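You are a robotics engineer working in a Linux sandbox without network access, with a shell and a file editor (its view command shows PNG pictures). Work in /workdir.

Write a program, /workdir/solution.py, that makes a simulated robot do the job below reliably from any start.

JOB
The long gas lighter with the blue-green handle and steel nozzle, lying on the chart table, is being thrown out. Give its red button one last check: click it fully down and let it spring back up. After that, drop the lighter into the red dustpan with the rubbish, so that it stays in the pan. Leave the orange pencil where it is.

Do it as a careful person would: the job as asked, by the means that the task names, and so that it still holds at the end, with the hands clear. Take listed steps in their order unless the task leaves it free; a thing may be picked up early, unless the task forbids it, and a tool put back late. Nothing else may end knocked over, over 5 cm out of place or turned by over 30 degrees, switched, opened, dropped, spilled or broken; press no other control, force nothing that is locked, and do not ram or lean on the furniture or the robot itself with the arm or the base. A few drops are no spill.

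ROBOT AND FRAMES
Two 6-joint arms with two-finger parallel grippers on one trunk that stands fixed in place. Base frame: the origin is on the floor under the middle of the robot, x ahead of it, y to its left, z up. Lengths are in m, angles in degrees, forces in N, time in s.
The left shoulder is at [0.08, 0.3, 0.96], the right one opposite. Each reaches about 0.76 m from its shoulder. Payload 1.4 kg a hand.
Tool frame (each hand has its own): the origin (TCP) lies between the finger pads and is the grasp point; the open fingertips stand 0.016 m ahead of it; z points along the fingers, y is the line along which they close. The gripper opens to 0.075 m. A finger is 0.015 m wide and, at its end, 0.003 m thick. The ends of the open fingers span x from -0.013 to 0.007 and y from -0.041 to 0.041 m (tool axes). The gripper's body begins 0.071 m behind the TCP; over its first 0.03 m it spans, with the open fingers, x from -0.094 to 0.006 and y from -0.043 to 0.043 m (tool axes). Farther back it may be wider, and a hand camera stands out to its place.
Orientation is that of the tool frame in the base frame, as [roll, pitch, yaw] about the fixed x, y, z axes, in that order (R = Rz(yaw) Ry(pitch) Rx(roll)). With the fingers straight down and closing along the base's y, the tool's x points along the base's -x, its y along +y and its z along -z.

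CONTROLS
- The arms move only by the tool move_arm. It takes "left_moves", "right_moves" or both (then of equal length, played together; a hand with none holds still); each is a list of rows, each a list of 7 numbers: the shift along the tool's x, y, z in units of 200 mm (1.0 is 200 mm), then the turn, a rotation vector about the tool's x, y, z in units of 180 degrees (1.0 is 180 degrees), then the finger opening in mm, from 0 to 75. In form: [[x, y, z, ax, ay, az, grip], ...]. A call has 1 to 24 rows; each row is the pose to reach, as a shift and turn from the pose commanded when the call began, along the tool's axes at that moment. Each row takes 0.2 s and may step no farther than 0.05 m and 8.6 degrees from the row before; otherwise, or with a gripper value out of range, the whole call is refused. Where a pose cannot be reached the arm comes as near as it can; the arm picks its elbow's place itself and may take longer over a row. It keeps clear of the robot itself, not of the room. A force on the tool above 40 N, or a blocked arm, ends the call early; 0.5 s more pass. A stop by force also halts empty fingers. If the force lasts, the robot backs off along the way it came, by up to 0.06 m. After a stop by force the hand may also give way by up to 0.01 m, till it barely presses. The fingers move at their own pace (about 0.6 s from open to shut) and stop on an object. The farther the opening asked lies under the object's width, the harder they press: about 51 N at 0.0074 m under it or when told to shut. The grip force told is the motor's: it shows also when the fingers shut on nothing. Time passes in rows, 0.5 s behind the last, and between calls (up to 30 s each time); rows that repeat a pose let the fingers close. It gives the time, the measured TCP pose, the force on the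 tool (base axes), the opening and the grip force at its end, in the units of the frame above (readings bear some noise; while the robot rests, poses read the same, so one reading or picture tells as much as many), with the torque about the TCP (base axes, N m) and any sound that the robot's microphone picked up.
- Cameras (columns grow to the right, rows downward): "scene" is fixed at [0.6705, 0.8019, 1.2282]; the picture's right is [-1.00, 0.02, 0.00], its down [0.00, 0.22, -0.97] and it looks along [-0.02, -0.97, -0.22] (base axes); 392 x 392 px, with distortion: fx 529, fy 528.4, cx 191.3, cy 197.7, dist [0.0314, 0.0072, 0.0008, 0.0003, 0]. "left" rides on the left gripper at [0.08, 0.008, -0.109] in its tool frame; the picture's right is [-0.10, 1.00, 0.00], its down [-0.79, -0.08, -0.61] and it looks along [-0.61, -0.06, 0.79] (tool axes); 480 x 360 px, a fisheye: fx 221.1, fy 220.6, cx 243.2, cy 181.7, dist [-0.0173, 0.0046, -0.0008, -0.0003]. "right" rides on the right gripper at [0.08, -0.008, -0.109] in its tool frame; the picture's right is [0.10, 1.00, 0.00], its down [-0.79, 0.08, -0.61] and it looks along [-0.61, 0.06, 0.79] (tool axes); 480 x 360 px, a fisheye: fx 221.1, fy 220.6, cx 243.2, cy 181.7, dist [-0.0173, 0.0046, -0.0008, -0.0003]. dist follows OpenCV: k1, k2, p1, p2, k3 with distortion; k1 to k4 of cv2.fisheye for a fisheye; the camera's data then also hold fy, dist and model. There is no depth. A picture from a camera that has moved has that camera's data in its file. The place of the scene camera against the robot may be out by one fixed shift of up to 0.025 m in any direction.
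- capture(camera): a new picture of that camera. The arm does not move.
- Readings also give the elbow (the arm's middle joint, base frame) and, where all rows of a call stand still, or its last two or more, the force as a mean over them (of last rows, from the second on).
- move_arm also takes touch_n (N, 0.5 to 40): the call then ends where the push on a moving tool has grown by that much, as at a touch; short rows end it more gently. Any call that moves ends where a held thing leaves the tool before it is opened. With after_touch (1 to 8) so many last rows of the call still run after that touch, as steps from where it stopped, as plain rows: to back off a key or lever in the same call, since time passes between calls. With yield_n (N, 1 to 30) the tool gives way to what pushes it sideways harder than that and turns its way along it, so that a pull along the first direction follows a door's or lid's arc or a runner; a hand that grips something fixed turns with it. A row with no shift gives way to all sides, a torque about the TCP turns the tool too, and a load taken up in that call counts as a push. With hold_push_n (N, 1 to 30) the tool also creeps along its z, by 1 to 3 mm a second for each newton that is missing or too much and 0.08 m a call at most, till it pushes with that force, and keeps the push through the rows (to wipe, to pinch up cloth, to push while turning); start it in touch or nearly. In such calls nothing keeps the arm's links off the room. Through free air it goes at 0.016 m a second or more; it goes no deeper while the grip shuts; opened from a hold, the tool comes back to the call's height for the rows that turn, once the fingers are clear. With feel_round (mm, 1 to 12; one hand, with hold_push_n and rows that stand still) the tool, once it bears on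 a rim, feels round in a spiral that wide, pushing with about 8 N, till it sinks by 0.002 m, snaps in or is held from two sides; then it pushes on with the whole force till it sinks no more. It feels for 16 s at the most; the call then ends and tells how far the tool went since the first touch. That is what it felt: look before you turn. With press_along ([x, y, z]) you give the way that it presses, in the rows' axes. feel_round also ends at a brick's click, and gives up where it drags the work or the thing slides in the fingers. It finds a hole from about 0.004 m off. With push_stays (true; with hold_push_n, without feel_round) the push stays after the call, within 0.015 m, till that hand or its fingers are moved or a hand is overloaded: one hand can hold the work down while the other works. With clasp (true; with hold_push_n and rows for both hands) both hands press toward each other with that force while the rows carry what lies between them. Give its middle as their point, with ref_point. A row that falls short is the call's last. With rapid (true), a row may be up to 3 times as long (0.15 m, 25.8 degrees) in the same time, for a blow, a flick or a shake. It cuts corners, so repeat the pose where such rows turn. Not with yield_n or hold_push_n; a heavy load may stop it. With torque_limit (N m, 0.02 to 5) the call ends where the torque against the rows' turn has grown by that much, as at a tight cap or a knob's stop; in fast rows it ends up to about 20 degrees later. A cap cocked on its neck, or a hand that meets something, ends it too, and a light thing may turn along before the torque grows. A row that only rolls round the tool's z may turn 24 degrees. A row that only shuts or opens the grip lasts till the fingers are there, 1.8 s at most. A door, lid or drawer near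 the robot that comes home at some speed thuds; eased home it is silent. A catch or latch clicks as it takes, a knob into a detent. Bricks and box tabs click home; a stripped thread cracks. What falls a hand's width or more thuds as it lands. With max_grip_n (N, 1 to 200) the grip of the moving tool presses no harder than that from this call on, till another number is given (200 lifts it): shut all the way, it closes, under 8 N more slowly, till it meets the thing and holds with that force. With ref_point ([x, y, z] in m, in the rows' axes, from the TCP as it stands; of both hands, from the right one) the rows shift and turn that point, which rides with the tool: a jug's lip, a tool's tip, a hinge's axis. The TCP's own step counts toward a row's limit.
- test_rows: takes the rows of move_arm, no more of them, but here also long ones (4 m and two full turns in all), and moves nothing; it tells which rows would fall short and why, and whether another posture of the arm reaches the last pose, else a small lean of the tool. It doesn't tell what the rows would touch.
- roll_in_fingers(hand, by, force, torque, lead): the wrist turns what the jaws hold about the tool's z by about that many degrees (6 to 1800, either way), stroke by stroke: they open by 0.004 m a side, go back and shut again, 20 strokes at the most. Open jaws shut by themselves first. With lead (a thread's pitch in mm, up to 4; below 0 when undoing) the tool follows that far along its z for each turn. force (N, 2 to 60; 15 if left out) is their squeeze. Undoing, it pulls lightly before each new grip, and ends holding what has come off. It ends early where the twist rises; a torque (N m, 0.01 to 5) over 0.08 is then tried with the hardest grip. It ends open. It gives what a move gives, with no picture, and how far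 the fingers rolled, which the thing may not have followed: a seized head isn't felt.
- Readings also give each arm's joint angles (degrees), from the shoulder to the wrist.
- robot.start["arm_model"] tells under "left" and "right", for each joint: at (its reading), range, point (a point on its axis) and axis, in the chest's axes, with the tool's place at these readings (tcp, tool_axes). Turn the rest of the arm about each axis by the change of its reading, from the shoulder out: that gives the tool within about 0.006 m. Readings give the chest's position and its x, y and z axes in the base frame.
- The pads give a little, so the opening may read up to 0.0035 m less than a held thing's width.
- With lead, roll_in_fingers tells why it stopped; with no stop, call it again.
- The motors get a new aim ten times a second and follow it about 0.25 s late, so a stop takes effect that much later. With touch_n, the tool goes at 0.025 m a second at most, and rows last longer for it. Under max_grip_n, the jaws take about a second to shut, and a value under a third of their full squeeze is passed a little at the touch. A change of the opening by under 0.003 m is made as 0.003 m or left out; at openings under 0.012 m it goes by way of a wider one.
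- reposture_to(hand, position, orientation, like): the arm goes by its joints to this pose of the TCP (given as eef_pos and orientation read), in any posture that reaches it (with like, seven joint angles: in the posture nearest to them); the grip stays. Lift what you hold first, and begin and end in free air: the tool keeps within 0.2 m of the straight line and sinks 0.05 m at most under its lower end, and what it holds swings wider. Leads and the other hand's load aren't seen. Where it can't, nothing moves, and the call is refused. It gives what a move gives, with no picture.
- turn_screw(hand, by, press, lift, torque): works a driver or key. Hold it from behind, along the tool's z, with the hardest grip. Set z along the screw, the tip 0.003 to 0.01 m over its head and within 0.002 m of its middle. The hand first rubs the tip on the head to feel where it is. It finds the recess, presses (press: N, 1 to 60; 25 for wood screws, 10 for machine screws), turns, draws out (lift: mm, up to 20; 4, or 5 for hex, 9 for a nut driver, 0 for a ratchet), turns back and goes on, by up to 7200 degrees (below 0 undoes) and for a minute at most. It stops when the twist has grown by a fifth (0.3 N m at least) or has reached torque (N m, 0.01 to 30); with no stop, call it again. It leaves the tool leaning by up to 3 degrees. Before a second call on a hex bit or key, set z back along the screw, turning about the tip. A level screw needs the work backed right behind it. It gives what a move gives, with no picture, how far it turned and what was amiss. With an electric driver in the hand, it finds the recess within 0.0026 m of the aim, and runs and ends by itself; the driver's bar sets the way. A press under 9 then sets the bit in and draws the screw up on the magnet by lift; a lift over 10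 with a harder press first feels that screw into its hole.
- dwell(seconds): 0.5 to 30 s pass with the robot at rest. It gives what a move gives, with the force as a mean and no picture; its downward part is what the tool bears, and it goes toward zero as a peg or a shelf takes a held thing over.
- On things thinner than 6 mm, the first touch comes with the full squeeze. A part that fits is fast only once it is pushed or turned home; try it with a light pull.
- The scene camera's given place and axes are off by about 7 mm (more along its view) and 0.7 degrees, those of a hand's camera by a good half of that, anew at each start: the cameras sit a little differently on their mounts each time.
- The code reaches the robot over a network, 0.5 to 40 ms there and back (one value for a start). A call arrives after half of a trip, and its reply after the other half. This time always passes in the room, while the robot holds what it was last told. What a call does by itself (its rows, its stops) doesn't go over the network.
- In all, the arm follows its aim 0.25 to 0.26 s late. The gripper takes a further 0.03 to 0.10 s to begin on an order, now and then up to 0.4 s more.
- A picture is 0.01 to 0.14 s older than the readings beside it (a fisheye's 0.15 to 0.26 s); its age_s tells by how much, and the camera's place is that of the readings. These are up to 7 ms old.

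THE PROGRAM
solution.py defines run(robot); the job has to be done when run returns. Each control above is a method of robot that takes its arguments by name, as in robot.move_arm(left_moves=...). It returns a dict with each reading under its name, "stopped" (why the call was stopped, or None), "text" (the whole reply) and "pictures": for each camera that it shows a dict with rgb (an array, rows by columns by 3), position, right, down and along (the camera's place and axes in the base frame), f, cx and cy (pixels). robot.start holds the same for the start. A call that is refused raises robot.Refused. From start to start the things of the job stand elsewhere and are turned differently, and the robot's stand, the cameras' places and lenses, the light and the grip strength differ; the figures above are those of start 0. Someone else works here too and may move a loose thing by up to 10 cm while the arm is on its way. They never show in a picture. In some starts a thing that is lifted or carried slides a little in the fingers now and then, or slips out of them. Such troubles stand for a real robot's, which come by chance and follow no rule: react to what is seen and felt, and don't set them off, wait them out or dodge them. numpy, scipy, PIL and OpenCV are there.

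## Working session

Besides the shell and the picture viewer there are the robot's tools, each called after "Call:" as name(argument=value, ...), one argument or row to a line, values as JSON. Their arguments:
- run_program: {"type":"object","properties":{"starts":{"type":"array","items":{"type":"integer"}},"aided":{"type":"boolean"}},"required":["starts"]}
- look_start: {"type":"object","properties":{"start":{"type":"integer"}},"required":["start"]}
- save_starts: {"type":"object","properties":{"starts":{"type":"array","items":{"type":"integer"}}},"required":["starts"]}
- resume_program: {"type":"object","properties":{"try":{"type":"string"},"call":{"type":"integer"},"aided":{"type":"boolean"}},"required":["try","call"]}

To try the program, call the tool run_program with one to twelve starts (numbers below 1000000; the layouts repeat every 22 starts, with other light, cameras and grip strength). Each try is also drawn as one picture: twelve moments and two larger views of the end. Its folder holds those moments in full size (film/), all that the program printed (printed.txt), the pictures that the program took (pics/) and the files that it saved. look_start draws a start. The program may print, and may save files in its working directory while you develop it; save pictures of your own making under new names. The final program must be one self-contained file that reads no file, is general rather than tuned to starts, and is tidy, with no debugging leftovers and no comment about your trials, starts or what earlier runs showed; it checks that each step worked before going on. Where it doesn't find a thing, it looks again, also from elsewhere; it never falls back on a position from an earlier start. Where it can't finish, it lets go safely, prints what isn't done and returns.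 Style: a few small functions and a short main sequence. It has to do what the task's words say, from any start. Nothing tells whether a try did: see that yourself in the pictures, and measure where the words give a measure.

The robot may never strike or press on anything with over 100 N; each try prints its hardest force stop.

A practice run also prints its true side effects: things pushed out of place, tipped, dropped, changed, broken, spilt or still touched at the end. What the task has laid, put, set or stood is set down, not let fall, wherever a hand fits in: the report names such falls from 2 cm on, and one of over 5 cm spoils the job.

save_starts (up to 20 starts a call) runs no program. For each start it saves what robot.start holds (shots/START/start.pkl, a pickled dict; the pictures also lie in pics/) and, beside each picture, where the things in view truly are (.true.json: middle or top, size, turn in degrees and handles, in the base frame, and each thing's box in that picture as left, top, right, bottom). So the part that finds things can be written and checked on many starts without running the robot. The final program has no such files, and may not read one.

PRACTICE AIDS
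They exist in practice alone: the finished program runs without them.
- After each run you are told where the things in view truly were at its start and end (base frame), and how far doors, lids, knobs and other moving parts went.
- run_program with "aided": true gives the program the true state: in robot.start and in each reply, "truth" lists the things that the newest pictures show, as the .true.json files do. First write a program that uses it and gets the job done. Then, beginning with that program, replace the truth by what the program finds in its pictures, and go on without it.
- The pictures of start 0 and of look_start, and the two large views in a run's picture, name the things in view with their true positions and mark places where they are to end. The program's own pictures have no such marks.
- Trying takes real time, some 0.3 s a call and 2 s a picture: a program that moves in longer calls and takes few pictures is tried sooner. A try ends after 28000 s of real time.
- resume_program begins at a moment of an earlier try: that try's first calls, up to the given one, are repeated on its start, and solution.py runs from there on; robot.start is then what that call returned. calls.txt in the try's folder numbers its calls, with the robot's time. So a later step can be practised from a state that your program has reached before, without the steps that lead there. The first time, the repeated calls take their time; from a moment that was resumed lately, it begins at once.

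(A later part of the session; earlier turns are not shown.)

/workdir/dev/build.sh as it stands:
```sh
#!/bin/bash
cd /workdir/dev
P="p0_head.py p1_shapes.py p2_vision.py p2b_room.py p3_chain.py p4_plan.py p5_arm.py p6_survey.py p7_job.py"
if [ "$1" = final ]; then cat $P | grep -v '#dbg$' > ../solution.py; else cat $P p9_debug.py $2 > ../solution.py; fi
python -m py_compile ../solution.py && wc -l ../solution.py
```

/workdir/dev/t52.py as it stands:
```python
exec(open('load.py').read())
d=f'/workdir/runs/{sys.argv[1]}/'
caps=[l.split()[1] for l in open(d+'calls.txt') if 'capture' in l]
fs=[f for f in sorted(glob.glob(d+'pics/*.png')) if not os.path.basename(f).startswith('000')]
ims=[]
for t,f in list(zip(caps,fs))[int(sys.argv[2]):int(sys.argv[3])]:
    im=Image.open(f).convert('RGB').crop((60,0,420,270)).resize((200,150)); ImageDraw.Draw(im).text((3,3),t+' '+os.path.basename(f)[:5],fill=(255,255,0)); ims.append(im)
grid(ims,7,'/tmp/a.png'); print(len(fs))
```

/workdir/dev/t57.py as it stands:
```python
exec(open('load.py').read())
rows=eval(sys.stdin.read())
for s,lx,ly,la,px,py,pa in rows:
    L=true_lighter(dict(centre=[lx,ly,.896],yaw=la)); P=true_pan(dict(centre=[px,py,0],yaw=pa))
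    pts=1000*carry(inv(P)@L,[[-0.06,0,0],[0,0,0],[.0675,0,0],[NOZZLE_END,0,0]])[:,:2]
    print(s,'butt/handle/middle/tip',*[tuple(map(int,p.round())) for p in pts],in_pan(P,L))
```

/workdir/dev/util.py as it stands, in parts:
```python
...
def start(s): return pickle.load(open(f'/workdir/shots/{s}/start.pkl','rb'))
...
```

Call:
run_program(
  starts=[319,320,321,322,323,324,325,326,327,328,329],
)

```text
start 319: the program ran to its end; ended at 170 s after 119 calls; force stops 0; side effects: none; picture: runs/028_start319/film.png
truly, at the start (base frame, m): lighter button middle [0.517, 0.272, 0.909], slid to -0.0 (shut 0.0, open 0.003); long gas lighter middle [0.486, 0.282, 0.892], turned 163.0 degrees; dustpan middle [0.699, -0.052, 0.912], turned -90.0 degrees; pilot book door latch middle [0.405, -0.208, 0.84], turned to 0.0 degrees (shut 0.0, open 90.0); portable radio middle [0.65, -0.35, 1.015], turned -90.0 degrees; top navigation drawer middle [0.581, 0.06, 0.724], slid to 0.0 (shut 0.0, open 0.336); harbour chart middle [0.6, 0.59, 0.88], its own corners [[0.439, 0.792, 0.88], [0.461, 0.372, 0.88], [0.761, 0.388, 0.881], [0.739, 0.808, 0.88]], 100% lying open; top chart drawer middle [0.578, 0.58, 0.743], slid to 0.0 (shut 0.0, open 0.336); pilot book door middle [0.421, -0.289, 0.476], turned to 0.0 degrees (shut 0.0, open 105.0); chart pencil middle [0.742, 0.23, 0.884], turned -90.0 degrees
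truly, at the end (base frame, m): lighter button middle [0.695, -0.105, 0.913], slid to -0.0 (shut 0.0, open 0.003); long gas lighter middle [0.719, -0.128, 0.896], turned -43.0 degrees; dustpan middle [0.699, -0.052, 0.912], turned -90.0 degrees; pilot book door latch middle [0.405, -0.208, 0.84], turned to 0.0 degrees (shut 0.0, open 90.0); portable radio middle [0.65, -0.35, 1.015], turned -90.0 degrees; harbour chart middle [0.6, 0.59, 0.88], its own corners [[0.439, 0.792, 0.88], [0.461, 0.372, 0.88], [0.761, 0.388, 0.881], [0.739, 0.808, 0.88]], 100% lying open
truly, parts that move: lighter button slides from 0 (shut) to 3 (open) mm: -0 at the start, -0 to 3 on the way, -0 at the end; pilot book door latch turns from 0 (shut) to 90 (open) degrees: 0 at the start, 0 to 0 on the way, 0 at the end; top navigation drawer slides from 0 (shut) to 336 (open) mm: 0 at the start, 0 to 0 on the way, 0 at the end; top chart drawer slides from 0 (shut) to 336 (open) mm: 0 at the start, 0 to 0 on the way, 0 at the end; pilot book door turns from 0 (shut) to 105 (open) degrees: 0 at the start, 0 to 0 on the way, 0 at the end; plotter power button slides from 0 (shut) to 3 (open) mm: -0 at the start, -0 to -0 on the way, -0 at the end; plotter mark button slides from 0 (shut) to 3 (open) mm: -0 at the start, -0 to -0 on the way, -0 at the end; plotter clear button slides from 0 (shut) to 3 (open) mm: -0 at the start, -0 to -0 on the way, -0 at the end

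start 320: the program ran to its end; ended at 114 s after 82 calls; force stops 0; side effects: none; picture: runs/028_start320/film.png
truly, at the start (base frame, m): lighter button middle [0.387, 0.075, 0.909], slid to -0.0 (shut 0.0, open 0.003); long gas lighter middle [0.387, 0.042, 0.892], turned -90.0 degrees; dustpan middle [0.56, -0.165, 0.912], turned -90.0 degrees; pilot book door latch middle [0.355, -0.258, 0.84], turned to 0.0 degrees (shut 0.0, open 90.0); chart pencil middle [0.567, 0.18, 0.884], turned -90.0 degrees; portable radio middle [0.6, -0.4, 1.015], turned -90.0 degrees; harbour chart middle [0.55, 0.54, 0.88], its own corners [[0.389, 0.742, 0.88], [0.411, 0.322, 0.88], [0.711, 0.338, 0.881], [0.689, 0.758, 0.88]], 100% lying open; top chart drawer middle [0.528, 0.53, 0.743], slid to 0.0 (shut 0.0, open 0.336); top navigation drawer middle [0.531, 0.01, 0.724], slid to 0.0 (shut 0.0, open 0.336); pilot book door middle [0.371, -0.339, 0.476], turned to 0.0 degrees (shut 0.0, open 105.0); fourth chart drawer middle [0.528, 0.53, 0.597], slid to -0.0 (shut 0.0, open 0.336)
truly, at the end (base frame, m): lighter button middle [0.587, -0.224, 0.913], slid to -0.0 (shut 0.0, open 0.003); long gas lighter middle [0.563, -0.246, 0.896], turned -138.0 degrees; dustpan middle [0.56, -0.165, 0.912], turned -90.0 degrees; pilot book door latch middle [0.355, -0.258, 0.84], turned to 0.0 degrees (shut 0.0, open 90.0); portable radio middle [0.6, -0.4, 1.015], turned -90.0 degrees; harbour chart middle [0.55, 0.54, 0.88], its own corners [[0.389, 0.742, 0.88], [0.411, 0.322, 0.88], [0.711, 0.338, 0.881], [0.689, 0.758, 0.88]], 100% lying open; chart pencil middle [0.567, 0.18, 0.884], turned -90.0 degrees
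truly, parts that move: lighter button slides from 0 (shut) to 3 (open) mm: -0 at the start, -0 to 3 on the way, -0 at the end; pilot book door latch turns from 0 (shut) to 90 (open) degrees: 0 at the start, 0 to 0 on the way, 0 at the end; top chart drawer slides from 0 (shut) to 336 (open) mm: 0 at the start, 0 to 0 on the way, 0 at the end; top navigation drawer slides from 0 (shut) to 336 (open) mm: 0 at the start, 0 to 0 on the way, 0 at the end; pilot book door turns from 0 (shut) to 105 (open) degrees: 0 at the start, 0 to 0 on the way, 0 at the end; fourth chart drawer slides from 0 (shut) to 336 (open) mm: -0 at the start, -0 to -0 on the way, -0 at the end; plotter power button slides from 0 (shut) to 3 (open) mm: -0 at the start, -0 to -0 on the way, -0 at the end; plotter mark button slides from 0 (shut) to 3 (open) mm: -0 at the start, -0 to -0 on the way, -0 at the end

start 321: the program ran to its end; ended at 95 s after 71 calls; force stops 0; side effects: none; picture: runs/028_start321/film.png
truly, at the start (base frame, m): lighter button middle [0.551, 0.032, 0.909], slid to -0.0 (shut 0.0, open 0.003); long gas lighter middle [0.556, 0.0, 0.892], turned -83.0 degrees; dustpan middle [0.726, -0.052, 0.912], turned -90.0 degrees; pilot book door latch middle [0.455, -0.208, 0.84], turned to 0.0 degrees (shut 0.0, open 90.0); portable radio middle [0.7, -0.35, 1.015], turned -90.0 degrees; top navigation drawer middle [0.631, 0.06, 0.724], slid to 0.0 (shut 0.0, open 0.336); chart pencil middle [0.769, 0.23, 0.884], turned -90.0 degrees; harbour chart middle [0.65, 0.59, 0.88], its own corners [[0.489, 0.792, 0.88], [0.511, 0.372, 0.88], [0.811, 0.388, 0.881], [0.789, 0.808, 0.88]], 100% lying open; top chart drawer middle [0.628, 0.58, 0.743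], slid to 0.0 (shut 0.0, open 0.336); pilot book door middle [0.471, -0.289, 0.476], turned to 0.0 degrees (shut 0.0, open 105.0)
truly, at the end (base frame, m): lighter button middle [0.707, -0.091, 0.913], slid to -0.0 (shut 0.0, open 0.003); long gas lighter middle [0.729, -0.116, 0.896], turned -48.0 degrees; dustpan middle [0.726, -0.052, 0.912], turned -90.0 degrees; pilot book door latch middle [0.455, -0.208, 0.84], turned to 0.0 degrees (shut 0.0, open 90.0); portable radio middle [0.7, -0.35, 1.015], turned -90.0 degrees
truly, parts that move: lighter button slides from 0 (shut) to 3 (open) mm: -0 at the start, -0 to 3 on the way, -0 at the end; pilot book door latch turns from 0 (shut) to 90 (open) degrees: 0 at the start, 0 to 0 on the way, 0 at the end; top navigation drawer slides from 0 (shut) to 336 (open) mm: 0 at the start, 0 to 0 on the way, 0 at the end; top chart drawer slides from 0 (shut) to 336 (open) mm: 0 at the start, 0 to 0 on the way, 0 at the end; pilot book door turns from 0 (shut) to 105 (open) degrees: 0 at the start, 0 to 0 on the way, 0 at the end; plotter clear button slides from 0 (shut) to 3 (open) mm: -0 at the start, -0 to -0 on the way, -0 at the end; plotter mark button slides from 0 (shut) to 3 (open) mm: -0 at the start, -0 to -0 on the way, -0 at the end; plotter power button slides from 0 (shut) to 3 (open) mm: -0 at the start, -0 to -0 on the way, -0 at the end

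start 322: the program ran to its end; ended at 103 s after 80 calls; force stops 0; side effects: none; picture: runs/028_start322/film.png
truly, at the start (base frame, m): lighter button middle [0.487, 0.125, 0.909], slid to -0.0 (shut 0.0, open 0.003); long gas lighter middle [0.487, 0.092, 0.892], turned -90.0 degrees; dustpan middle [0.647, -0.083, 0.912], turned -91.0 degrees; pilot book door latch middle [0.455, -0.208, 0.84], turned to 0.0 degrees (shut 0.0, open 90.0); chart pencil middle [0.667, 0.23, 0.884], turned -90.0 degrees; portable radio middle [0.7, -0.35, 1.015], turned -90.0 degrees; top navigation drawer middle [0.631, 0.06, 0.724], slid to 0.0 (shut 0.0, open 0.336); harbour chart middle [0.65, 0.59, 0.88], its own corners [[0.489, 0.792, 0.88], [0.511, 0.372, 0.88], [0.811, 0.388, 0.881], [0.789, 0.808, 0.88]], 100% lying open; top chart drawer middle [0.628, 0.58, 0.743], slid to 0.0 (shut 0.0, open 0.336); pilot book door middle [0.471, -0.289, 0.476], turned to 0.0 degrees (shut 0.0, open 105.0)
truly, at the end (base frame, m): lighter button middle [0.618, -0.144, 0.913], slid to -0.0 (shut 0.0, open 0.003); long gas lighter middle [0.641, -0.167, 0.896], turned -45.0 degrees; dustpan middle [0.647, -0.083, 0.912], turned -91.0 degrees; pilot book door latch middle [0.455, -0.208, 0.84], turned to 0.0 degrees (shut 0.0, open 90.0); portable radio middle [0.7, -0.35, 1.015], turned -90.0 degrees
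truly, parts that move: lighter button slides from 0 (shut) to 3 (open) mm: -0 at the start, -0 to 3 on the way, -0 at the end; pilot book door latch turns from 0 (shut) to 90 (open) degrees: 0 at the start, 0 to 0 on the way, 0 at the end; top navigation drawer slides from 0 (shut) to 336 (open) mm: 0 at the start, 0 to 0 on the way, 0 at the end; top chart drawer slides from 0 (shut) to 336 (open) mm: 0 at the start, 0 to 0 on the way, 0 at the end; pilot book door turns from 0 (shut) to 105 (open) degrees: 0 at the start, 0 to 0 on the way, 0 at the end; plotter power button slides from 0 (shut) to 3 (open) mm: -0 at the start, -0 to -0 on the way, -0 at the end; plotter mark button slides from 0 (shut) to 3 (open) mm: -0 at the start, -0 to -0 on the way, -0 at the end; plotter clear button slides from 0 (shut) to 3 (open) mm: -0 at the start, -0 to -0 on the way, -0 at the end

start 323: the program ran to its end; ended at 82 s after 65 calls; force stops 0; side effects: none; picture: runs/028_start323/film.png
truly, at the start (base frame, m): long gas lighter middle [0.419, 0.256, 0.892], turned 128.0 degrees; dustpan middle [0.617, -0.042, 0.912], turned 160.0 degrees; pilot book door latch middle [0.355, -0.158, 0.84], turned to 0.0 degrees (shut 0.0, open 90.0); portable radio middle [0.6, -0.3, 1.015], turned -90.0 degrees; top navigation drawer middle [0.531, 0.11, 0.724], slid to 0.0 (shut 0.0, open 0.336); harbour chart middle [0.55, 0.64, 0.88], its own corners [[0.389, 0.842, 0.88], [0.411, 0.422, 0.88], [0.711, 0.438, 0.881], [0.689, 0.858, 0.88]], 100% lying open; pilot book door middle [0.371, -0.239, 0.476], turned to 0.0 degrees (shut 0.0, open 105.0); top chart drawer middle [0.528, 0.63, 0.743], slid to 0.0 (shut 0.0, open 0.336); chart pencil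 middle [0.73, 0.28, 0.884], turned -90.0 degrees
truly, at the end (base frame, m): lighter button middle [0.569, -0.007, 0.913], slid to -0.0 (shut 0.0, open 0.003); long gas lighter middle [0.539, -0.022, 0.896], turned -154.0 degrees; dustpan middle [0.618, -0.039, 0.912], turned 160.0 degrees; portable radio middle [0.6, -0.3, 1.015], turned -90.0 degrees; pilot book door latch middle [0.355, -0.158, 0.84], turned to 0.0 degrees (shut 0.0, open 90.0); harbour chart middle [0.55, 0.64, 0.88], its own corners [[0.389, 0.842, 0.88], [0.411, 0.422, 0.88], [0.711, 0.438, 0.881], [0.689, 0.858, 0.88]], 100% lying open
truly, parts that move: pilot book door latch turns from 0 (shut) to 90 (open) degrees: 0 at the start, 0 to 0 on the way, 0 at the end; top navigation drawer slides from 0 (shut) to 336 (open) mm: 0 at the start, 0 to 0 on the way, 0 at the end; pilot book door turns from 0 (shut) to 105 (open) degrees: 0 at the start, 0 to 0 on the way, 0 at the end; top chart drawer slides from 0 (shut) to 336 (open) mm: 0 at the start, 0 to 0 on the way, 0 at the end; plotter mark button slides from 0 (shut) to 3 (open) mm: -0 at the start, -0 to -0 on the way, -0 at the end; plotter clear button slides from 0 (shut) to 3 (open) mm: -0 at the start, -0 to -0 on the way, -0 at the end; plotter power button slides from 0 (shut) to 3 (open) mm: -0 at the start, -0 to -0 on the way, -0 at the end; anchor watch knob turns from 0 (shut) to 150 (open) degrees: 0 at the start, 0 to 0 on the way, 0 at the end

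start 324: the program ran to its end; ended at 162 s after 114 calls; force stops 0; side effects: none; picture: runs/028_start324/film.png
truly, at the start (base frame, m): lighter button middle [0.627, 0.15, 0.909], slid to -0.0 (shut 0.0, open 0.003); long gas lighter middle [0.598, 0.166, 0.892], turned 152.0 degrees; dustpan middle [0.617, -0.152, 0.912], turned -30.0 degrees; pilot book door latch middle [0.455, -0.258, 0.84], turned to 0.0 degrees (shut 0.0, open 90.0); portable radio middle [0.7, -0.4, 1.015], turned -90.0 degrees; harbour chart middle [0.65, 0.54, 0.88], its own corners [[0.489, 0.742, 0.88], [0.511, 0.322, 0.88], [0.811, 0.338, 0.881], [0.789, 0.758, 0.88]], 100% lying open; top chart drawer middle [0.628, 0.53, 0.743], slid to 0.0 (shut 0.0, open 0.336); chart pencil middle [0.782, 0.18, 0.884], turned -90.0 degrees; top navigation drawer middle [0.631, 0.01, 0.724], slid to 0.0 (shut 0.0, open 0.336); pilot book door middle [0.471, -0.339, 0.476], turned to 0.0 degrees (shut 0.0, open 105.0); fourth chart drawer middle [0.628, 0.53, 0.597], slid to -0.0 (shut 0.0, open 0.336)
truly, at the end (base frame, m): lighter button middle [0.668, -0.199, 0.913], slid to -0.0 (shut 0.0, open 0.003); long gas lighter middle [0.699, -0.189, 0.896], turned 19.0 degrees; dustpan middle [0.617, -0.152, 0.912], turned -30.0 degrees; pilot book door latch middle [0.455, -0.258, 0.84], turned to 0.0 degrees (shut 0.0, open 90.0); portable radio middle [0.7, -0.4, 1.015], turned -90.0 degrees; harbour chart middle [0.65, 0.54, 0.88], its own corners [[0.489, 0.742, 0.88], [0.511, 0.322, 0.88], [0.811, 0.338, 0.881], [0.789, 0.758, 0.88]], 100% lying open
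truly, parts that move: lighter button slides from 0 (shut) to 3 (open) mm: -0 at the start, -0 to 3 on the way, -0 at the end; pilot book door latch turns from 0 (shut) to 90 (open) degrees: 0 at the start, 0 to 0 on the way, 0 at the end; top chart drawer slides from 0 (shut) to 336 (open) mm: 0 at the start, 0 to 0 on the way, 0 at the end; top navigation drawer slides from 0 (shut) to 336 (open) mm: 0 at the start, 0 to 0 on the way, 0 at the end; pilot book door turns from 0 (shut) to 105 (open) degrees: 0 at the start, 0 to 0 on the way, 0 at the end; fourth chart drawer slides from 0 (shut) to 336 (open) mm: -0 at the start, -0 to -0 on the way, -0 at the end; plotter power button slides from 0 (shut) to 3 (open) mm: -0 at the start, -0 to -0 on the way, -0 at the end; plotter mark button slides from 0 (shut) to 3 (open) mm: -0 at the start, -0 to -0 on the way, -0 at the end

start 325: the program ran to its end; ended at 136 s after 98 calls; force stops 0; side effects: none; picture: runs/028_start325/film.png
truly, at the start (base frame, m): lighter button middle [0.563, 0.187, 0.909], slid to -0.0 (shut 0.0, open 0.003); long gas lighter middle [0.532, 0.195, 0.892], turned 165.0 degrees; dustpan middle [0.602, -0.084, 0.912], turned 33.0 degrees; pilot book door latch middle [0.405, -0.208, 0.84], turned to 0.0 degrees (shut 0.0, open 90.0); portable radio middle [0.65, -0.35, 1.015], turned -90.0 degrees; top navigation drawer middle [0.581, 0.06, 0.724], slid to 0.0 (shut 0.0, open 0.336); harbour chart middle [0.6, 0.59, 0.88], its own corners [[0.439, 0.792, 0.88], [0.461, 0.372, 0.88], [0.761, 0.388, 0.881], [0.739, 0.808, 0.88]], 100% lying open; top chart drawer middle [0.578, 0.58, 0.743], slid to 0.0 (shut 0.0, open 0.336); chart pencil middle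 [0.716, 0.23, 0.884], turned -90.0 degrees; pilot book door middle [0.421, -0.289, 0.476], turned to 0.0 degrees (shut 0.0, open 105.0)
truly, at the end (base frame, m): lighter button middle [0.645, -0.025, 0.913], slid to -0.0 (shut 0.0, open 0.003); long gas lighter middle [0.677, -0.034, 0.896], turned -16.0 degrees; dustpan middle [0.602, -0.084, 0.912], turned 34.0 degrees; pilot book door latch middle [0.405, -0.208, 0.84], turned to 0.0 degrees (shut 0.0, open 90.0); portable radio middle [0.65, -0.35, 1.015], turned -90.0 degrees; harbour chart middle [0.6, 0.59, 0.88], its own corners [[0.439, 0.792, 0.88], [0.461, 0.372, 0.88], [0.761, 0.388, 0.881], [0.739, 0.808, 0.88]], 100% lying open
truly, parts that move: lighter button slides from 0 (shut) to 3 (open) mm: -0 at the start, -0 to 3 on the way, -0 at the end; pilot book door latch turns from 0 (shut) to 90 (open) degrees: 0 at the start, 0 to 0 on the way, 0 at the end; top navigation drawer slides from 0 (shut) to 336 (open) mm: 0 at the start, 0 to 0 on the way, 0 at the end; top chart drawer slides from 0 (shut) to 336 (open) mm: 0 at the start, 0 to 0 on the way, 0 at the end; pilot book door turns from 0 (shut) to 105 (open) degrees: 0 at the start, 0 to 0 on the way, 0 at the end; plotter power button slides from 0 (shut) to 3 (open) mm: -0 at the start, -0 to -0 on the way, -0 at the end; plotter mark button slides from 0 (shut) to 3 (open) mm: -0 at the start, -0 to -0 on the way, -0 at the end; plotter clear button slides from 0 (shut) to 3 (open) mm: -0 at the start, -0 to -0 on the way, -0 at the end

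start 326: the program ran to its end; ended at 152 s after 98 calls; force stops 0; side effects: none; picture: runs/028_start326/film.png
truly, at the start (base frame, m): lighter button middle [0.47, 0.069, 0.909], slid to -0.0 (shut 0.0, open 0.003); long gas lighter middle [0.47, 0.036, 0.892], turned -90.0 degrees; dustpan middle [0.674, -0.117, 0.912], turned -82.0 degrees; pilot book door latch middle [0.405, -0.208, 0.84], turned to 0.0 degrees (shut 0.0, open 90.0); portable radio middle [0.65, -0.35, 1.015], turned -90.0 degrees; chart pencil middle [0.65, 0.174, 0.884], turned -90.0 degrees; top navigation drawer middle [0.581, 0.06, 0.724], slid to 0.0 (shut 0.0, open 0.336); harbour chart middle [0.6, 0.59, 0.88], its own corners [[0.439, 0.792, 0.88], [0.461, 0.372, 0.88], [0.761, 0.388, 0.881], [0.739, 0.808, 0.88]], 100% lying open; top chart drawer middle [0.578, 0.58, 0.743], slid to 0.0 (shut 0.0, open 0.336); pilot book door middle [0.421, -0.289, 0.476], turned to 0.0 degrees (shut 0.0, open 105.0)
truly, at the end (base frame, m): lighter button middle [0.659, -0.177, 0.913], slid to -0.0 (shut 0.0, open 0.003); long gas lighter middle [0.686, -0.195, 0.896], turned -34.0 degrees; dustpan middle [0.674, -0.117, 0.912], turned -82.0 degrees; pilot book door latch middle [0.405, -0.208, 0.84], turned to 0.0 degrees (shut 0.0, open 90.0); portable radio middle [0.65, -0.35, 1.015], turned -90.0 degrees; harbour chart middle [0.6, 0.59, 0.88], its own corners [[0.439, 0.792, 0.88], [0.461, 0.372, 0.88], [0.761, 0.388, 0.881], [0.739, 0.808, 0.88]], 100% lying open
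truly, parts that move: lighter button slides from 0 (shut) to 3 (open) mm: -0 at the start, -0 to 3 on the way, -0 at the end; pilot book door latch turns from 0 (shut) to 90 (open) degrees: 0 at the start, 0 to 0 on the way, 0 at the end; top navigation drawer slides from 0 (shut) to 336 (open) mm: 0 at the start, 0 to 0 on the way, 0 at the end; top chart drawer slides from 0 (shut) to 336 (open) mm: 0 at the start, 0 to 0 on the way, 0 at the end; pilot book door turns from 0 (shut) to 105 (open) degrees: 0 at the start, 0 to 0 on the way, 0 at the end; plotter mark button slides from 0 (shut) to 3 (open) mm: -0 at the start, -0 to -0 on the way, -0 at the end; plotter clear button slides from 0 (shut) to 3 (open) mm: -0 at the start, -0 to -0 on the way, -0 at the end; echo sounder switch turns from -24 (shut) to 24 (open) degrees: -24 at the start, -24 to -24 on the way, -24 at the end

start 327: the program ran to its end; ended at 109 s after 82 calls; force stops 0; side effects: none; picture: runs/028_start327/film.png
truly, at the start (base frame, m): lighter button middle [0.42, 0.047, 0.909], slid to -0.0 (shut 0.0, open 0.003); long gas lighter middle [0.42, 0.014, 0.892], turned -90.0 degrees; dustpan middle [0.557, -0.127, 0.912], turned -90.0 degrees; pilot book door latch middle [0.355, -0.208, 0.84], turned to 0.0 degrees (shut 0.0, open 90.0); portable radio middle [0.6, -0.35, 1.015], turned -90.0 degrees; chart pencil middle [0.6, 0.152, 0.884], turned -90.0 degrees; top navigation drawer middle [0.531, 0.06, 0.724], slid to 0.0 (shut 0.0, open 0.336); harbour chart middle [0.55, 0.59, 0.88], its own corners [[0.389, 0.792, 0.88], [0.411, 0.372, 0.88], [0.711, 0.388, 0.881], [0.689, 0.808, 0.88]], 100% lying open; top chart drawer middle [0.528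, 0.58, 0.743], slid to 0.0 (shut 0.0, open 0.336); pilot book door middle [0.371, -0.289, 0.476], turned to 0.0 degrees (shut 0.0, open 105.0)
truly, at the end (base frame, m): lighter button middle [0.581, -0.184, 0.913], slid to -0.0 (shut 0.0, open 0.003); long gas lighter middle [0.556, -0.206, 0.896], turned -139.0 degrees; dustpan middle [0.557, -0.127, 0.912], turned -90.0 degrees; pilot book door latch middle [0.355, -0.208, 0.84], turned to 0.0 degrees (shut 0.0, open 90.0); portable radio middle [0.6, -0.35, 1.015], turned -90.0 degrees; harbour chart middle [0.55, 0.59, 0.88], its own corners [[0.389, 0.792, 0.88], [0.411, 0.372, 0.88], [0.711, 0.388, 0.881], [0.689, 0.808, 0.88]], 100% lying open; chart pencil middle [0.6, 0.152, 0.884], turned -90.0 degrees
truly, parts that move: lighter button slides from 0 (shut) to 3 (open) mm: -0 at the start, -0 to 3 on the way, -0 at the end; pilot book door latch turns from 0 (shut) to 90 (open) degrees: 0 at the start, 0 to 0 on the way, 0 at the end; top navigation drawer slides from 0 (shut) to 336 (open) mm: 0 at the start, 0 to 0 on the way, 0 at the end; top chart drawer slides from 0 (shut) to 336 (open) mm: 0 at the start, 0 to 0 on the way, 0 at the end; pilot book door turns from 0 (shut) to 105 (open) degrees: 0 at the start, 0 to 0 on the way, 0 at the end; plotter mark button slides from 0 (shut) to 3 (open) mm: -0 at the start, -0 to -0 on the way, -0 at the end; plotter power button slides from 0 (shut) to 3 (open) mm: -0 at the start, -0 to -0 on the way, -0 at the end; echo sounder switch turns from -24 (shut) to 24 (open) degrees: -24 at the start, -24 to -24 on the way, -24 at the end

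start 328: the program ran to its end; ended at 84 s after 67 calls; force stops 0; side effects: none; picture: runs/028_start328/film.png
truly, at the start (base frame, m): lighter button middle [0.567, 0.221, 0.909], slid to -0.0 (shut 0.0, open 0.003); long gas lighter middle [0.545, 0.245, 0.892], turned 132.0 degrees; dustpan middle [0.713, -0.079, 0.912], turned -163.0 degrees; pilot book door latch middle [0.455, -0.208, 0.84], turned to 0.0 degrees (shut 0.0, open 90.0); portable radio middle [0.7, -0.35, 1.015], turned -90.0 degrees; chart pencil middle [0.731, 0.23, 0.884], turned -90.0 degrees; top navigation drawer middle [0.631, 0.06, 0.724], slid to 0.0 (shut 0.0, open 0.336); harbour chart middle [0.65, 0.59, 0.88], its own corners [[0.489, 0.792, 0.88], [0.511, 0.372, 0.88], [0.811, 0.388, 0.881], [0.789, 0.808, 0.88]], 100% lying open; top chart drawer middle [0.628, 0.58, 0.743], slid to 0.0 (shut 0.0, open 0.336); pilot book door middle [0.471, -0.289, 0.476], turned to 0.0 degrees (shut 0.0, open 105.0)
truly, at the end (base frame, m): lighter button middle [0.65, -0.09, 0.913], slid to -0.0 (shut 0.0, open 0.003); long gas lighter middle [0.636, -0.12, 0.896], turned -115.0 degrees; dustpan middle [0.713, -0.079, 0.912], turned -163.0 degrees; pilot book door latch middle [0.455, -0.208, 0.84], turned to 0.0 degrees (shut 0.0, open 90.0); portable radio middle [0.7, -0.35, 1.015], turned -90.0 degrees
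truly, parts that move: lighter button slides from 0 (shut) to 3 (open) mm: -0 at the start, -0 to 3 on the way, -0 at the end; pilot book door latch turns from 0 (shut) to 90 (open) degrees: 0 at the start, 0 to 0 on the way, 0 at the end; top navigation drawer slides from 0 (shut) to 336 (open) mm: 0 at the start, 0 to 0 on the way, 0 at the end; top chart drawer slides from 0 (shut) to 336 (open) mm: 0 at the start, 0 to 0 on the way, 0 at the end; pilot book door turns from 0 (shut) to 105 (open) degrees: 0 at the start, 0 to 0 on the way, 0 at the end; plotter power button slides from 0 (shut) to 3 (open) mm: -0 at the start, -0 to -0 on the way, -0 at the end; plotter mark button slides from 0 (shut) to 3 (open) mm: -0 at the start, -0 to -0 on the way, -0 at the end; plotter clear button slides from 0 (shut) to 3 (open) mm: -0 at the start, -0 to -0 on the way, -0 at the end

start 329: the program ran to its end; ended at 98 s after 77 calls; force stops 0; side effects: none; picture: runs/028_start329/film.png
truly, at the start (base frame, m): lighter button middle [0.476, 0.151, 0.909], slid to -0.0 (shut 0.0, open 0.003); long gas lighter middle [0.503, 0.17, 0.892], turned 36.0 degrees; dustpan middle [0.687, -0.128, 0.912], turned 94.0 degrees; pilot book door latch middle [0.355, -0.208, 0.84], turned to 0.0 degrees (shut 0.0, open 90.0); portable radio middle [0.6, -0.35, 1.015], turned -90.0 degrees; top navigation drawer middle [0.531, 0.06, 0.724], slid to 0.0 (shut 0.0, open 0.336); harbour chart middle [0.55, 0.59, 0.88], its own corners [[0.389, 0.792, 0.88], [0.411, 0.372, 0.88], [0.711, 0.388, 0.881], [0.689, 0.808, 0.88]], 100% lying open; top chart drawer middle [0.528, 0.58, 0.743], slid to 0.0 (shut 0.0, open 0.336); chart pencil middle [0.699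, 0.23, 0.884], turned -90.0 degrees; pilot book door middle [0.371, -0.289, 0.476], turned to 0.0 degrees (shut 0.0, open 105.0)
truly, at the end (base frame, m): lighter button middle [0.67, -0.077, 0.913], slid to -0.0 (shut 0.0, open 0.003); long gas lighter middle [0.693, -0.053, 0.896], turned 47.0 degrees; dustpan middle [0.687, -0.128, 0.912], turned 94.0 degrees; pilot book door latch middle [0.355, -0.208, 0.84], turned to 0.0 degrees (shut 0.0, open 90.0); portable radio middle [0.6, -0.35, 1.015], turned -90.0 degrees; harbour chart middle [0.55, 0.59, 0.88], its own corners [[0.389, 0.792, 0.88], [0.411, 0.372, 0.88], [0.711, 0.388, 0.881], [0.689, 0.808, 0.88]], 100% lying open; shoal depth knob middle [0.739, -0.345, 1.195], turned to 0.0 degrees (shut 0.0, open 150.0)
truly, parts that move: lighter button slides from 0 (shut) to 3 (open) mm: -0 at the start, -0 to 3 on the way, -0 at the end; pilot book door latch turns from 0 (shut) to 90 (open) degrees: 0 at the start, 0 to 0 on the way, 0 at the end; top navigation drawer slides from 0 (shut) to 336 (open) mm: 0 at the start, 0 to 0 on the way, 0 at the end; top chart drawer slides from 0 (shut) to 336 (open) mm: 0 at the start, 0 to 0 on the way, 0 at the end; pilot book door turns from 0 (shut) to 105 (open) degrees: 0 at the start, 0 to 0 on the way, 0 at the end; plotter mark button slides from 0 (shut) to 3 (open) mm: -0 at the start, -0 to -0 on the way, -0 at the end; plotter power button slides from 0 (shut) to 3 (open) mm: -0 at the start, -0 to -0 on the way, -0 at the end; plotter clear button slides from 0 (shut) to 3 (open) mm: -0 at the start, -0 to -0 on the way, -0 at the end
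```

```bash
cd /workdir/dev; for d in ../runs/028_*; do echo $d $(cat $d/printed.txt | head -3); done; echo "[(319,.719,-.128,-43,.699,-.052,-90),(320,.563,-.246,-138,.56,-.165,-90),(321,.729,-.116,-48,.726,-.052,-90),(322,.641,-.167,-45,.647,-.083,-91),(323,.539,-.022,-154,.618,-.039,160),(324,.699,-.189,19,.617,-.152,-30),(325,.677,-.034,-16,.602,-.084,34),(326,.686,-.195,-34,.674,-.117,-82),(327,.556,-.206,-139,.557,-.127,-90),(328,.636,-.12,-115,.713,-.079,-163),(329,.693,-.053,47,.687,-.128,94)]" | python t57.py; python t52.py 028_start319 0 49
```

```text
../runs/028_start319
../runs/028_start320
../runs/028_start321
../runs/028_start322
../runs/028_start323
../runs/028_start324
../runs/028_start325
../runs/028_start326
../runs/028_start327
../runs/028_start328
../runs/028_start329
319 butt/handle/middle/tip (-52, -73) (-12, -29) (35, 20) (121, 113) True
320 butt/handle/middle/tip (-46, 98) (-6, 53) (40, 3) (125, -92) True
321 butt/handle/middle/tip (-72, -82) (-28, -42) (23, 3) (117, 88) True
322 butt/handle/middle/tip (-46, -96) (-4, -53) (43, -5) (131, 87) True
323 butt/handle/middle/tip (-50, -81) (-8, -38) (39, 11) (127, 103) True
324 butt/handle/middle/tip (-36, -87) (4, -42) (48, 9) (132, 105) True
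325 butt/handle/middle/tip (-33, 97) (5, 51) (49, 0) (131, -98) True
326 butt/handle/middle/tip (-48, -94) (-8, -49) (37, 1) (123, 96) True
327 butt/handle/middle/tip (-46, 95) (-7, 50) (37, -1) (121, -97) True
328 butt/handle/middle/tip (-41, -78) (-1, -33) (44, 17) (129, 111) True
329 butt/handle/middle/tip (-54, 82) (-13, 38) (33, -11) (120, -104) True
22
```

View /workdir/runs/028_start323/film.png

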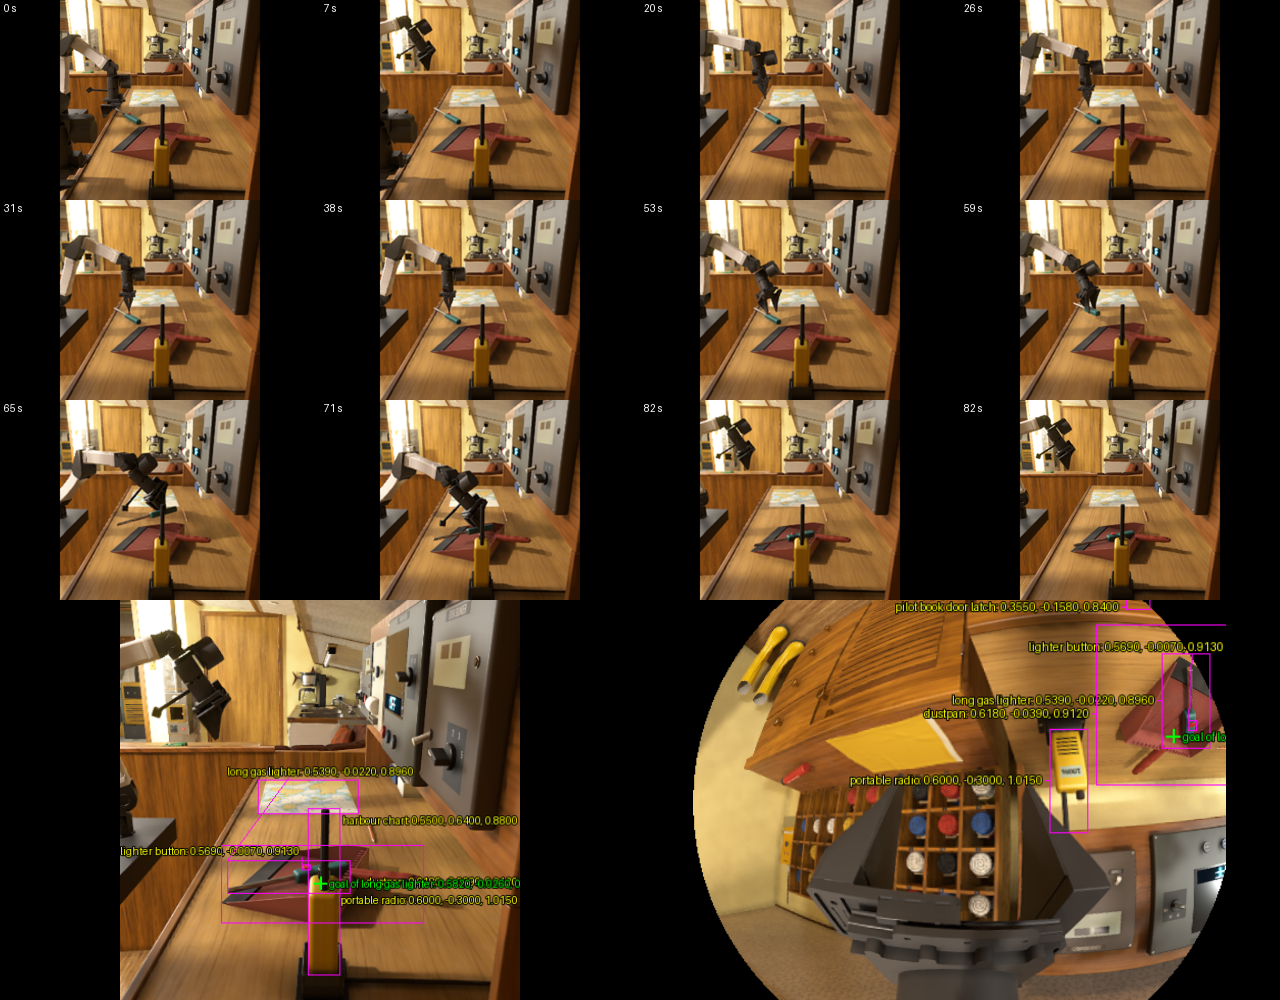

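View /tmp/a.png

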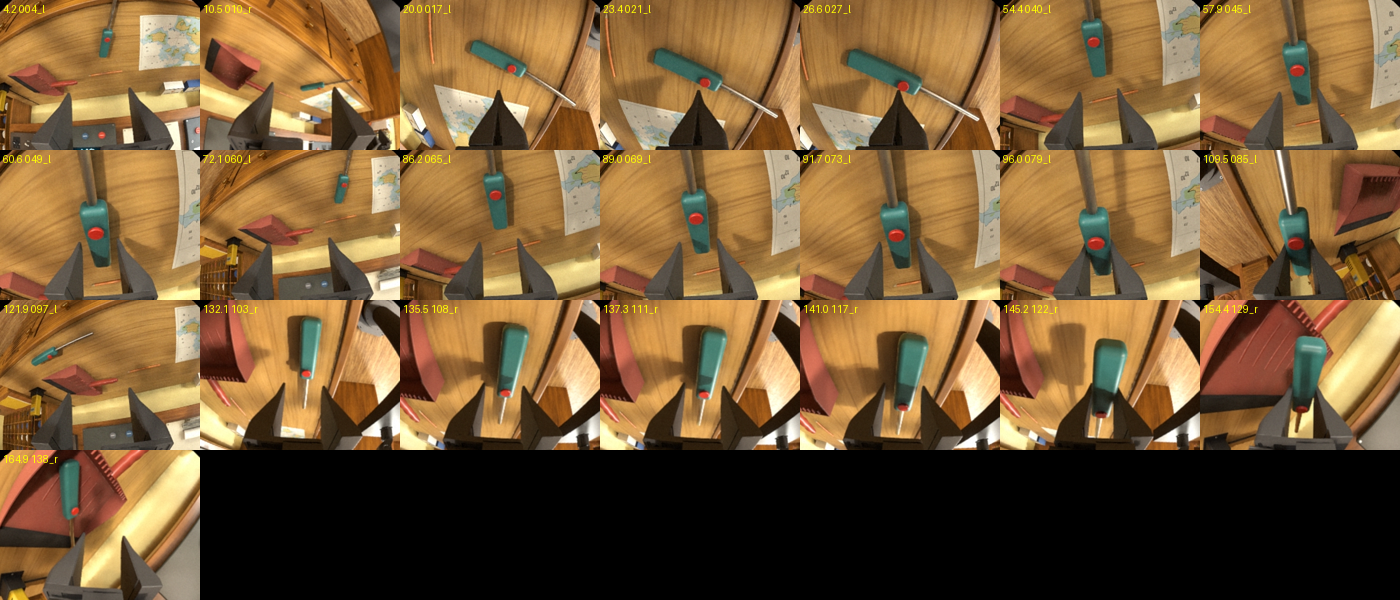

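```bash
cd /workdir; sed -n 33,58p runs/028_start319/calls.txt | tr '\n' ';'; echo; ls runs/028_start319/film; cat > /tmp/peek.py <<'E'
def run(robot):
    print({k: v for k, v in robot.start.items() if k.startswith('left') or k in ('stopped','heard','time')})
E
cp /tmp/peek.py solution.py
```

```text
33 54.4 s capture;34 56.1 s move_arm;35 56.9 s move_arm;36 57.9 s dwell;37 57.9 s capture;38 58.9 s move_arm;39 59.6 s move_arm;40 60.6 s dwell;41 60.6 s capture;42 61.4 s move_arm;43 63.0 s move_arm;44 65.0 s move_arm;45 66.3 s move_arm;46 67.7 s move_arm;47 69.6 s move_arm;48 71.1 s move_arm;49 72.1 s dwell;50 72.1 s capture;51 83.1 s move_arm;52 85.2 s move_arm;53 86.2 s dwell;54 86.2 s capture;55 88.0 s move_arm;56 89.0 s dwell;57 89.0 s capture;58 90.0 s move_arm;
00_0s.png
01_14s.png
02_24s.png
03_36s.png
04_56s.png
05_68s.png
06_95s.png
07_111s.png
08_126s.png
09_141s.png
10_159s.png
11_170s.png
```

Call:
resume_program(
  try="028_start319",
  call=43,
)

```text
start 319: the program ran to its end; ended at 63 s after 0 calls; force stops 0; side effects: lighter is still touched; picture: runs/029_start319/film.png
truly, at the start (base frame, m): lighter button middle [0.517, 0.272, 0.909], slid to -0.0 (shut 0.0, open 0.003); long gas lighter middle [0.486, 0.282, 0.892], turned 163.0 degrees; dustpan middle [0.699, -0.052, 0.912], turned -90.0 degrees; pilot book door latch middle [0.405, -0.208, 0.84], turned to 0.0 degrees (shut 0.0, open 90.0); portable radio middle [0.65, -0.35, 1.015], turned -90.0 degrees; top navigation drawer middle [0.581, 0.06, 0.724], slid to 0.0 (shut 0.0, open 0.336); harbour chart middle [0.6, 0.59, 0.88], its own corners [[0.439, 0.792, 0.88], [0.461, 0.372, 0.88], [0.761, 0.388, 0.881], [0.739, 0.808, 0.88]], 100% lying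 open; top chart drawer middle [0.578, 0.58, 0.743], slid to 0.0 (shut 0.0, open 0.336); pilot book door middle [0.421, -0.289, 0.476], turned to 0.0 degrees (shut 0.0, open 105.0); chart pencil middle [0.742, 0.23, 0.884], turned -90.0 degrees
truly, at the end (base frame, m): lighter button middle [0.517, 0.272, 0.909], slid to -0.0 (shut 0.0, open 0.003); long gas lighter middle [0.486, 0.281, 0.892], turned 163.0 degrees; dustpan middle [0.699, -0.052, 0.912], turned -90.0 degrees; chart pencil middle [0.742, 0.23, 0.884], turned -90.0 degrees; top navigation drawer middle [0.581, 0.06, 0.724], slid to 0.0 (shut 0.0, open 0.336); harbour chart middle [0.6, 0.59, 0.88], its own corners [[0.439, 0.792, 0.88], [0.461, 0.372, 0.88], [0.761, 0.388, 0.881], [0.739, 0.808, 0.88]], 100% lying open; pilot book door latch middle [0.405, -0.208, 0.84], turned to 0.0 degrees (shut 0.0, open 90.0); top chart drawer middle [0.578, 0.58, 0.743], slid to 0.0 (shut 0.0, open 0.336); plotter power button middle [0.793, 0.19, 1.15], slid to -0.0 (shut 0.0, open 0.003); plotter mark button middle [0.793, 0.115, 1.15], slid to -0.0 (shut 0.0, open 0.003); portable radio middle [0.65, -0.35, 1.015], turned -90.0 degrees; third navigation drawer middle [0.581, 0.06, 0.543], slid to 0.0 (shut 0.0, open 0.336); plotter clear button middle [0.793, 0.04, 1.15], slid to -0.0 (shut 0.0, open 0.003); fourth chart drawer middle [0.578, 0.58, 0.597], slid to -0.0 (shut 0.0, open 0.336)
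truly, parts that move: lighter button slides from 0 (shut) to 3 (open) mm: -0 at the start, -0 to 3 on the way, -0 at the end; pilot book door latch turns from 0 (shut) to 90 (open) degrees: 0 at the start, 0 to 0 on the way, 0 at the end; top navigation drawer slides from 0 (shut) to 336 (open) mm: 0 at the start, 0 to 0 on the way, 0 at the end; top chart drawer slides from 0 (shut) to 336 (open) mm: 0 at the start, 0 to 0 on the way, 0 at the end; pilot book door turns from 0 (shut) to 105 (open) degrees: 0 at the start, 0 to 0 on the way, 0 at the end; plotter power button slides from 0 (shut) to 3 (open) mm: -0 at the start, -0 to -0 on the way, -0 at the end; plotter mark button slides from 0 (shut) to 3 (open) mm: -0 at the start, -0 to -0 on the way, -0 at the end; plotter clear button slides from 0 (shut) to 3 (open) mm: -0 at the start, -0 to -0 on the way, -0 at the end
{'stopped': None, 'time': 63.0, 'left_eef_pos': [0.544, 0.2652, 0.8963], 'left_orientation': [-179.1, 16.4, 162.6], 'left_wrist_force': [-5.7, 0.2, 0.3], 'left_mean force': [-5.22, -0.29, 0.01], 'left_wrist_torque': [0.05, -0.02, 0.01], 'left_gripper_width': 0.0273, 'left_gripper_force': 58.5, 'left_joint angles': [3.7, 45.6, 0.0, 59.3, 59.3, 85.3, -13.2], 'left_elbow': [0.268, 0.2868, 1.145], "left joints allow a turn about the tool's z of": [100.0, -130.0]}
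```

Call:
resume_program(
  try="028_start319",
  call=44,
)

```text
start 319: the program ran to its end; ended at 64 s after 0 calls; force stops 0; side effects: lighter is still touched; picture: runs/030_start319/film.png
truly, at the start (base frame, m): lighter button middle [0.517, 0.272, 0.909], slid to -0.0 (shut 0.0, open 0.003); long gas lighter middle [0.486, 0.282, 0.892], turned 163.0 degrees; dustpan middle [0.699, -0.052, 0.912], turned -90.0 degrees; pilot book door latch middle [0.405, -0.208, 0.84], turned to 0.0 degrees (shut 0.0, open 90.0); portable radio middle [0.65, -0.35, 1.015], turned -90.0 degrees; top navigation drawer middle [0.581, 0.06, 0.724], slid to 0.0 (shut 0.0, open 0.336); harbour chart middle [0.6, 0.59, 0.88], its own corners [[0.439, 0.792, 0.88], [0.461, 0.372, 0.88], [0.761, 0.388, 0.881], [0.739, 0.808, 0.88]], 100% lying open; top chart drawer middle [0.578, 0.58, 0.743], slid to 0.0 (shut 0.0, open 0.336); pilot book door middle [0.421, -0.289, 0.476], turned to 0.0 degrees (shut 0.0, open 105.0); chart pencil middle [0.742, 0.23, 0.884], turned -90.0 degrees
truly, at the end (base frame, m): lighter button middle [0.515, 0.272, 0.941], slid to -0.0 (shut 0.0, open 0.003); long gas lighter middle [0.486, 0.282, 0.92], turned 163.0 degrees; dustpan middle [0.699, -0.052, 0.912], turned -90.0 degrees; chart pencil middle [0.742, 0.23, 0.884], turned -90.0 degrees; top navigation drawer middle [0.581, 0.06, 0.724], slid to 0.0 (shut 0.0, open 0.336); harbour chart middle [0.6, 0.59, 0.88], its own corners [[0.439, 0.792, 0.88], [0.461, 0.372, 0.88], [0.761, 0.388, 0.881], [0.739, 0.808, 0.88]], 100% lying open; plotter power button middle [0.793, 0.19, 1.15], slid to -0.0 (shut 0.0, open 0.003); pilot book door latch middle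 [0.405, -0.208, 0.84], turned to 0.0 degrees (shut 0.0, open 90.0); plotter mark button middle [0.793, 0.115, 1.15], slid to -0.0 (shut 0.0, open 0.003); top chart drawer middle [0.578, 0.58, 0.743], slid to 0.0 (shut 0.0, open 0.336); portable radio middle [0.65, -0.35, 1.015], turned -90.0 degrees; plotter clear button middle [0.793, 0.04, 1.15], slid to -0.0 (shut 0.0, open 0.003); third navigation drawer middle [0.581, 0.06, 0.543], slid to 0.0 (shut 0.0, open 0.336)
truly, parts that move: lighter button slides from 0 (shut) to 3 (open) mm: -0 at the start, -0 to -0 on the way, -0 at the end; pilot book door latch turns from 0 (shut) to 90 (open) degrees: 0 at the start, 0 to 0 on the way, 0 at the end; top navigation drawer slides from 0 (shut) to 336 (open) mm: 0 at the start, 0 to 0 on the way, 0 at the end; top chart drawer slides from 0 (shut) to 336 (open) mm: 0 at the start, 0 to 0 on the way, 0 at the end; pilot book door turns from 0 (shut) to 105 (open) degrees: 0 at the start, 0 to 0 on the way, 0 at the end; plotter power button slides from 0 (shut) to 3 (open) mm: -0 at the start, -0 to -0 on the way, -0 at the end; plotter mark button slides from 0 (shut) to 3 (open) mm: -0 at the start, -0 to -0 on the way, -0 at the end; third navigation drawer slides from 0 (shut) to 336 (open) mm: 0 at the start, 0 to 0 on the way, 0 at the end
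{'stopped': None, 'time': 64.3, 'left_eef_pos': [0.5436, 0.2657, 0.933], 'left_orientation': [179.8, 20.6, 162.3], 'left_wrist_force': [3.2, -0.4, -0.9], 'left_wrist_torque': [0.03, -0.06, 0.05], 'left_gripper_width': 0.0273, 'left_gripper_force': 59.4, 'left_joint angles': [3.6, 40.2, 0.0, 60.9, 58.9, 85.3, -13.2], 'left_elbow': [0.2501, 0.2879, 1.1619], "left joints allow a turn about the tool's z of": [100.0, -130.0]}
```

```bash
cd /workdir/dev; ./build.sh; cat brief.sh; cat slips.py | head -20
```

```text
1323 ../solution.py
#!/bin/bash
for d in $(ls -d ../runs/$1*); do echo "== $(basename $d)"; grep -E "${2:-TROUBLE|plan|ON BUTTON|STOPPED|Traceback|Error}" $d/notes.txt | sed 's/spot\/pitch\/roll\/rise //' | cut -c1-130; done
exec(open('load.py').read())
import pickle,re
for d in sorted(sum([glob.glob(f'../runs/{a}*') for a in sys.argv[1:]],[])):
    if not os.path.exists(d+'/log.pkl'): continue
    L=pickle.load(open(d+'/log.pkl','rb')); R=[e for e in L if e[0]=='read']; t0=None
    for k,(a,b) in enumerate(zip(R,R[1:])):
        h=b[1]; wa,wb=a[2][h+'_gripper_width'],b[2][h+'_gripper_width']
        if wa>0.04 and 0.005<wb<0.036: t0=b[2]['time']
        if 0.005<wa<0.036 and wb<0.005:
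            g=lambda e:[(t['centre'],t['yaw'],t['tilt']) for t in e[2].get('truth',[]) if t['name'].startswith('long')]
            after=next((g(e) for e in R[k+2:] if g(e)),None)
            P=toolpose(b[2],h)
            print(d[8:].ljust(13),h,f"t+{a[2]['time']-t0:.1f}..{b[2]['time']-t0:.1f}",'z',a[2][h+'_eef_pos'][2],b[2][h+'_eef_pos'][2],'toolz',P[:3,2].round(2),g(a),'->',after)
```

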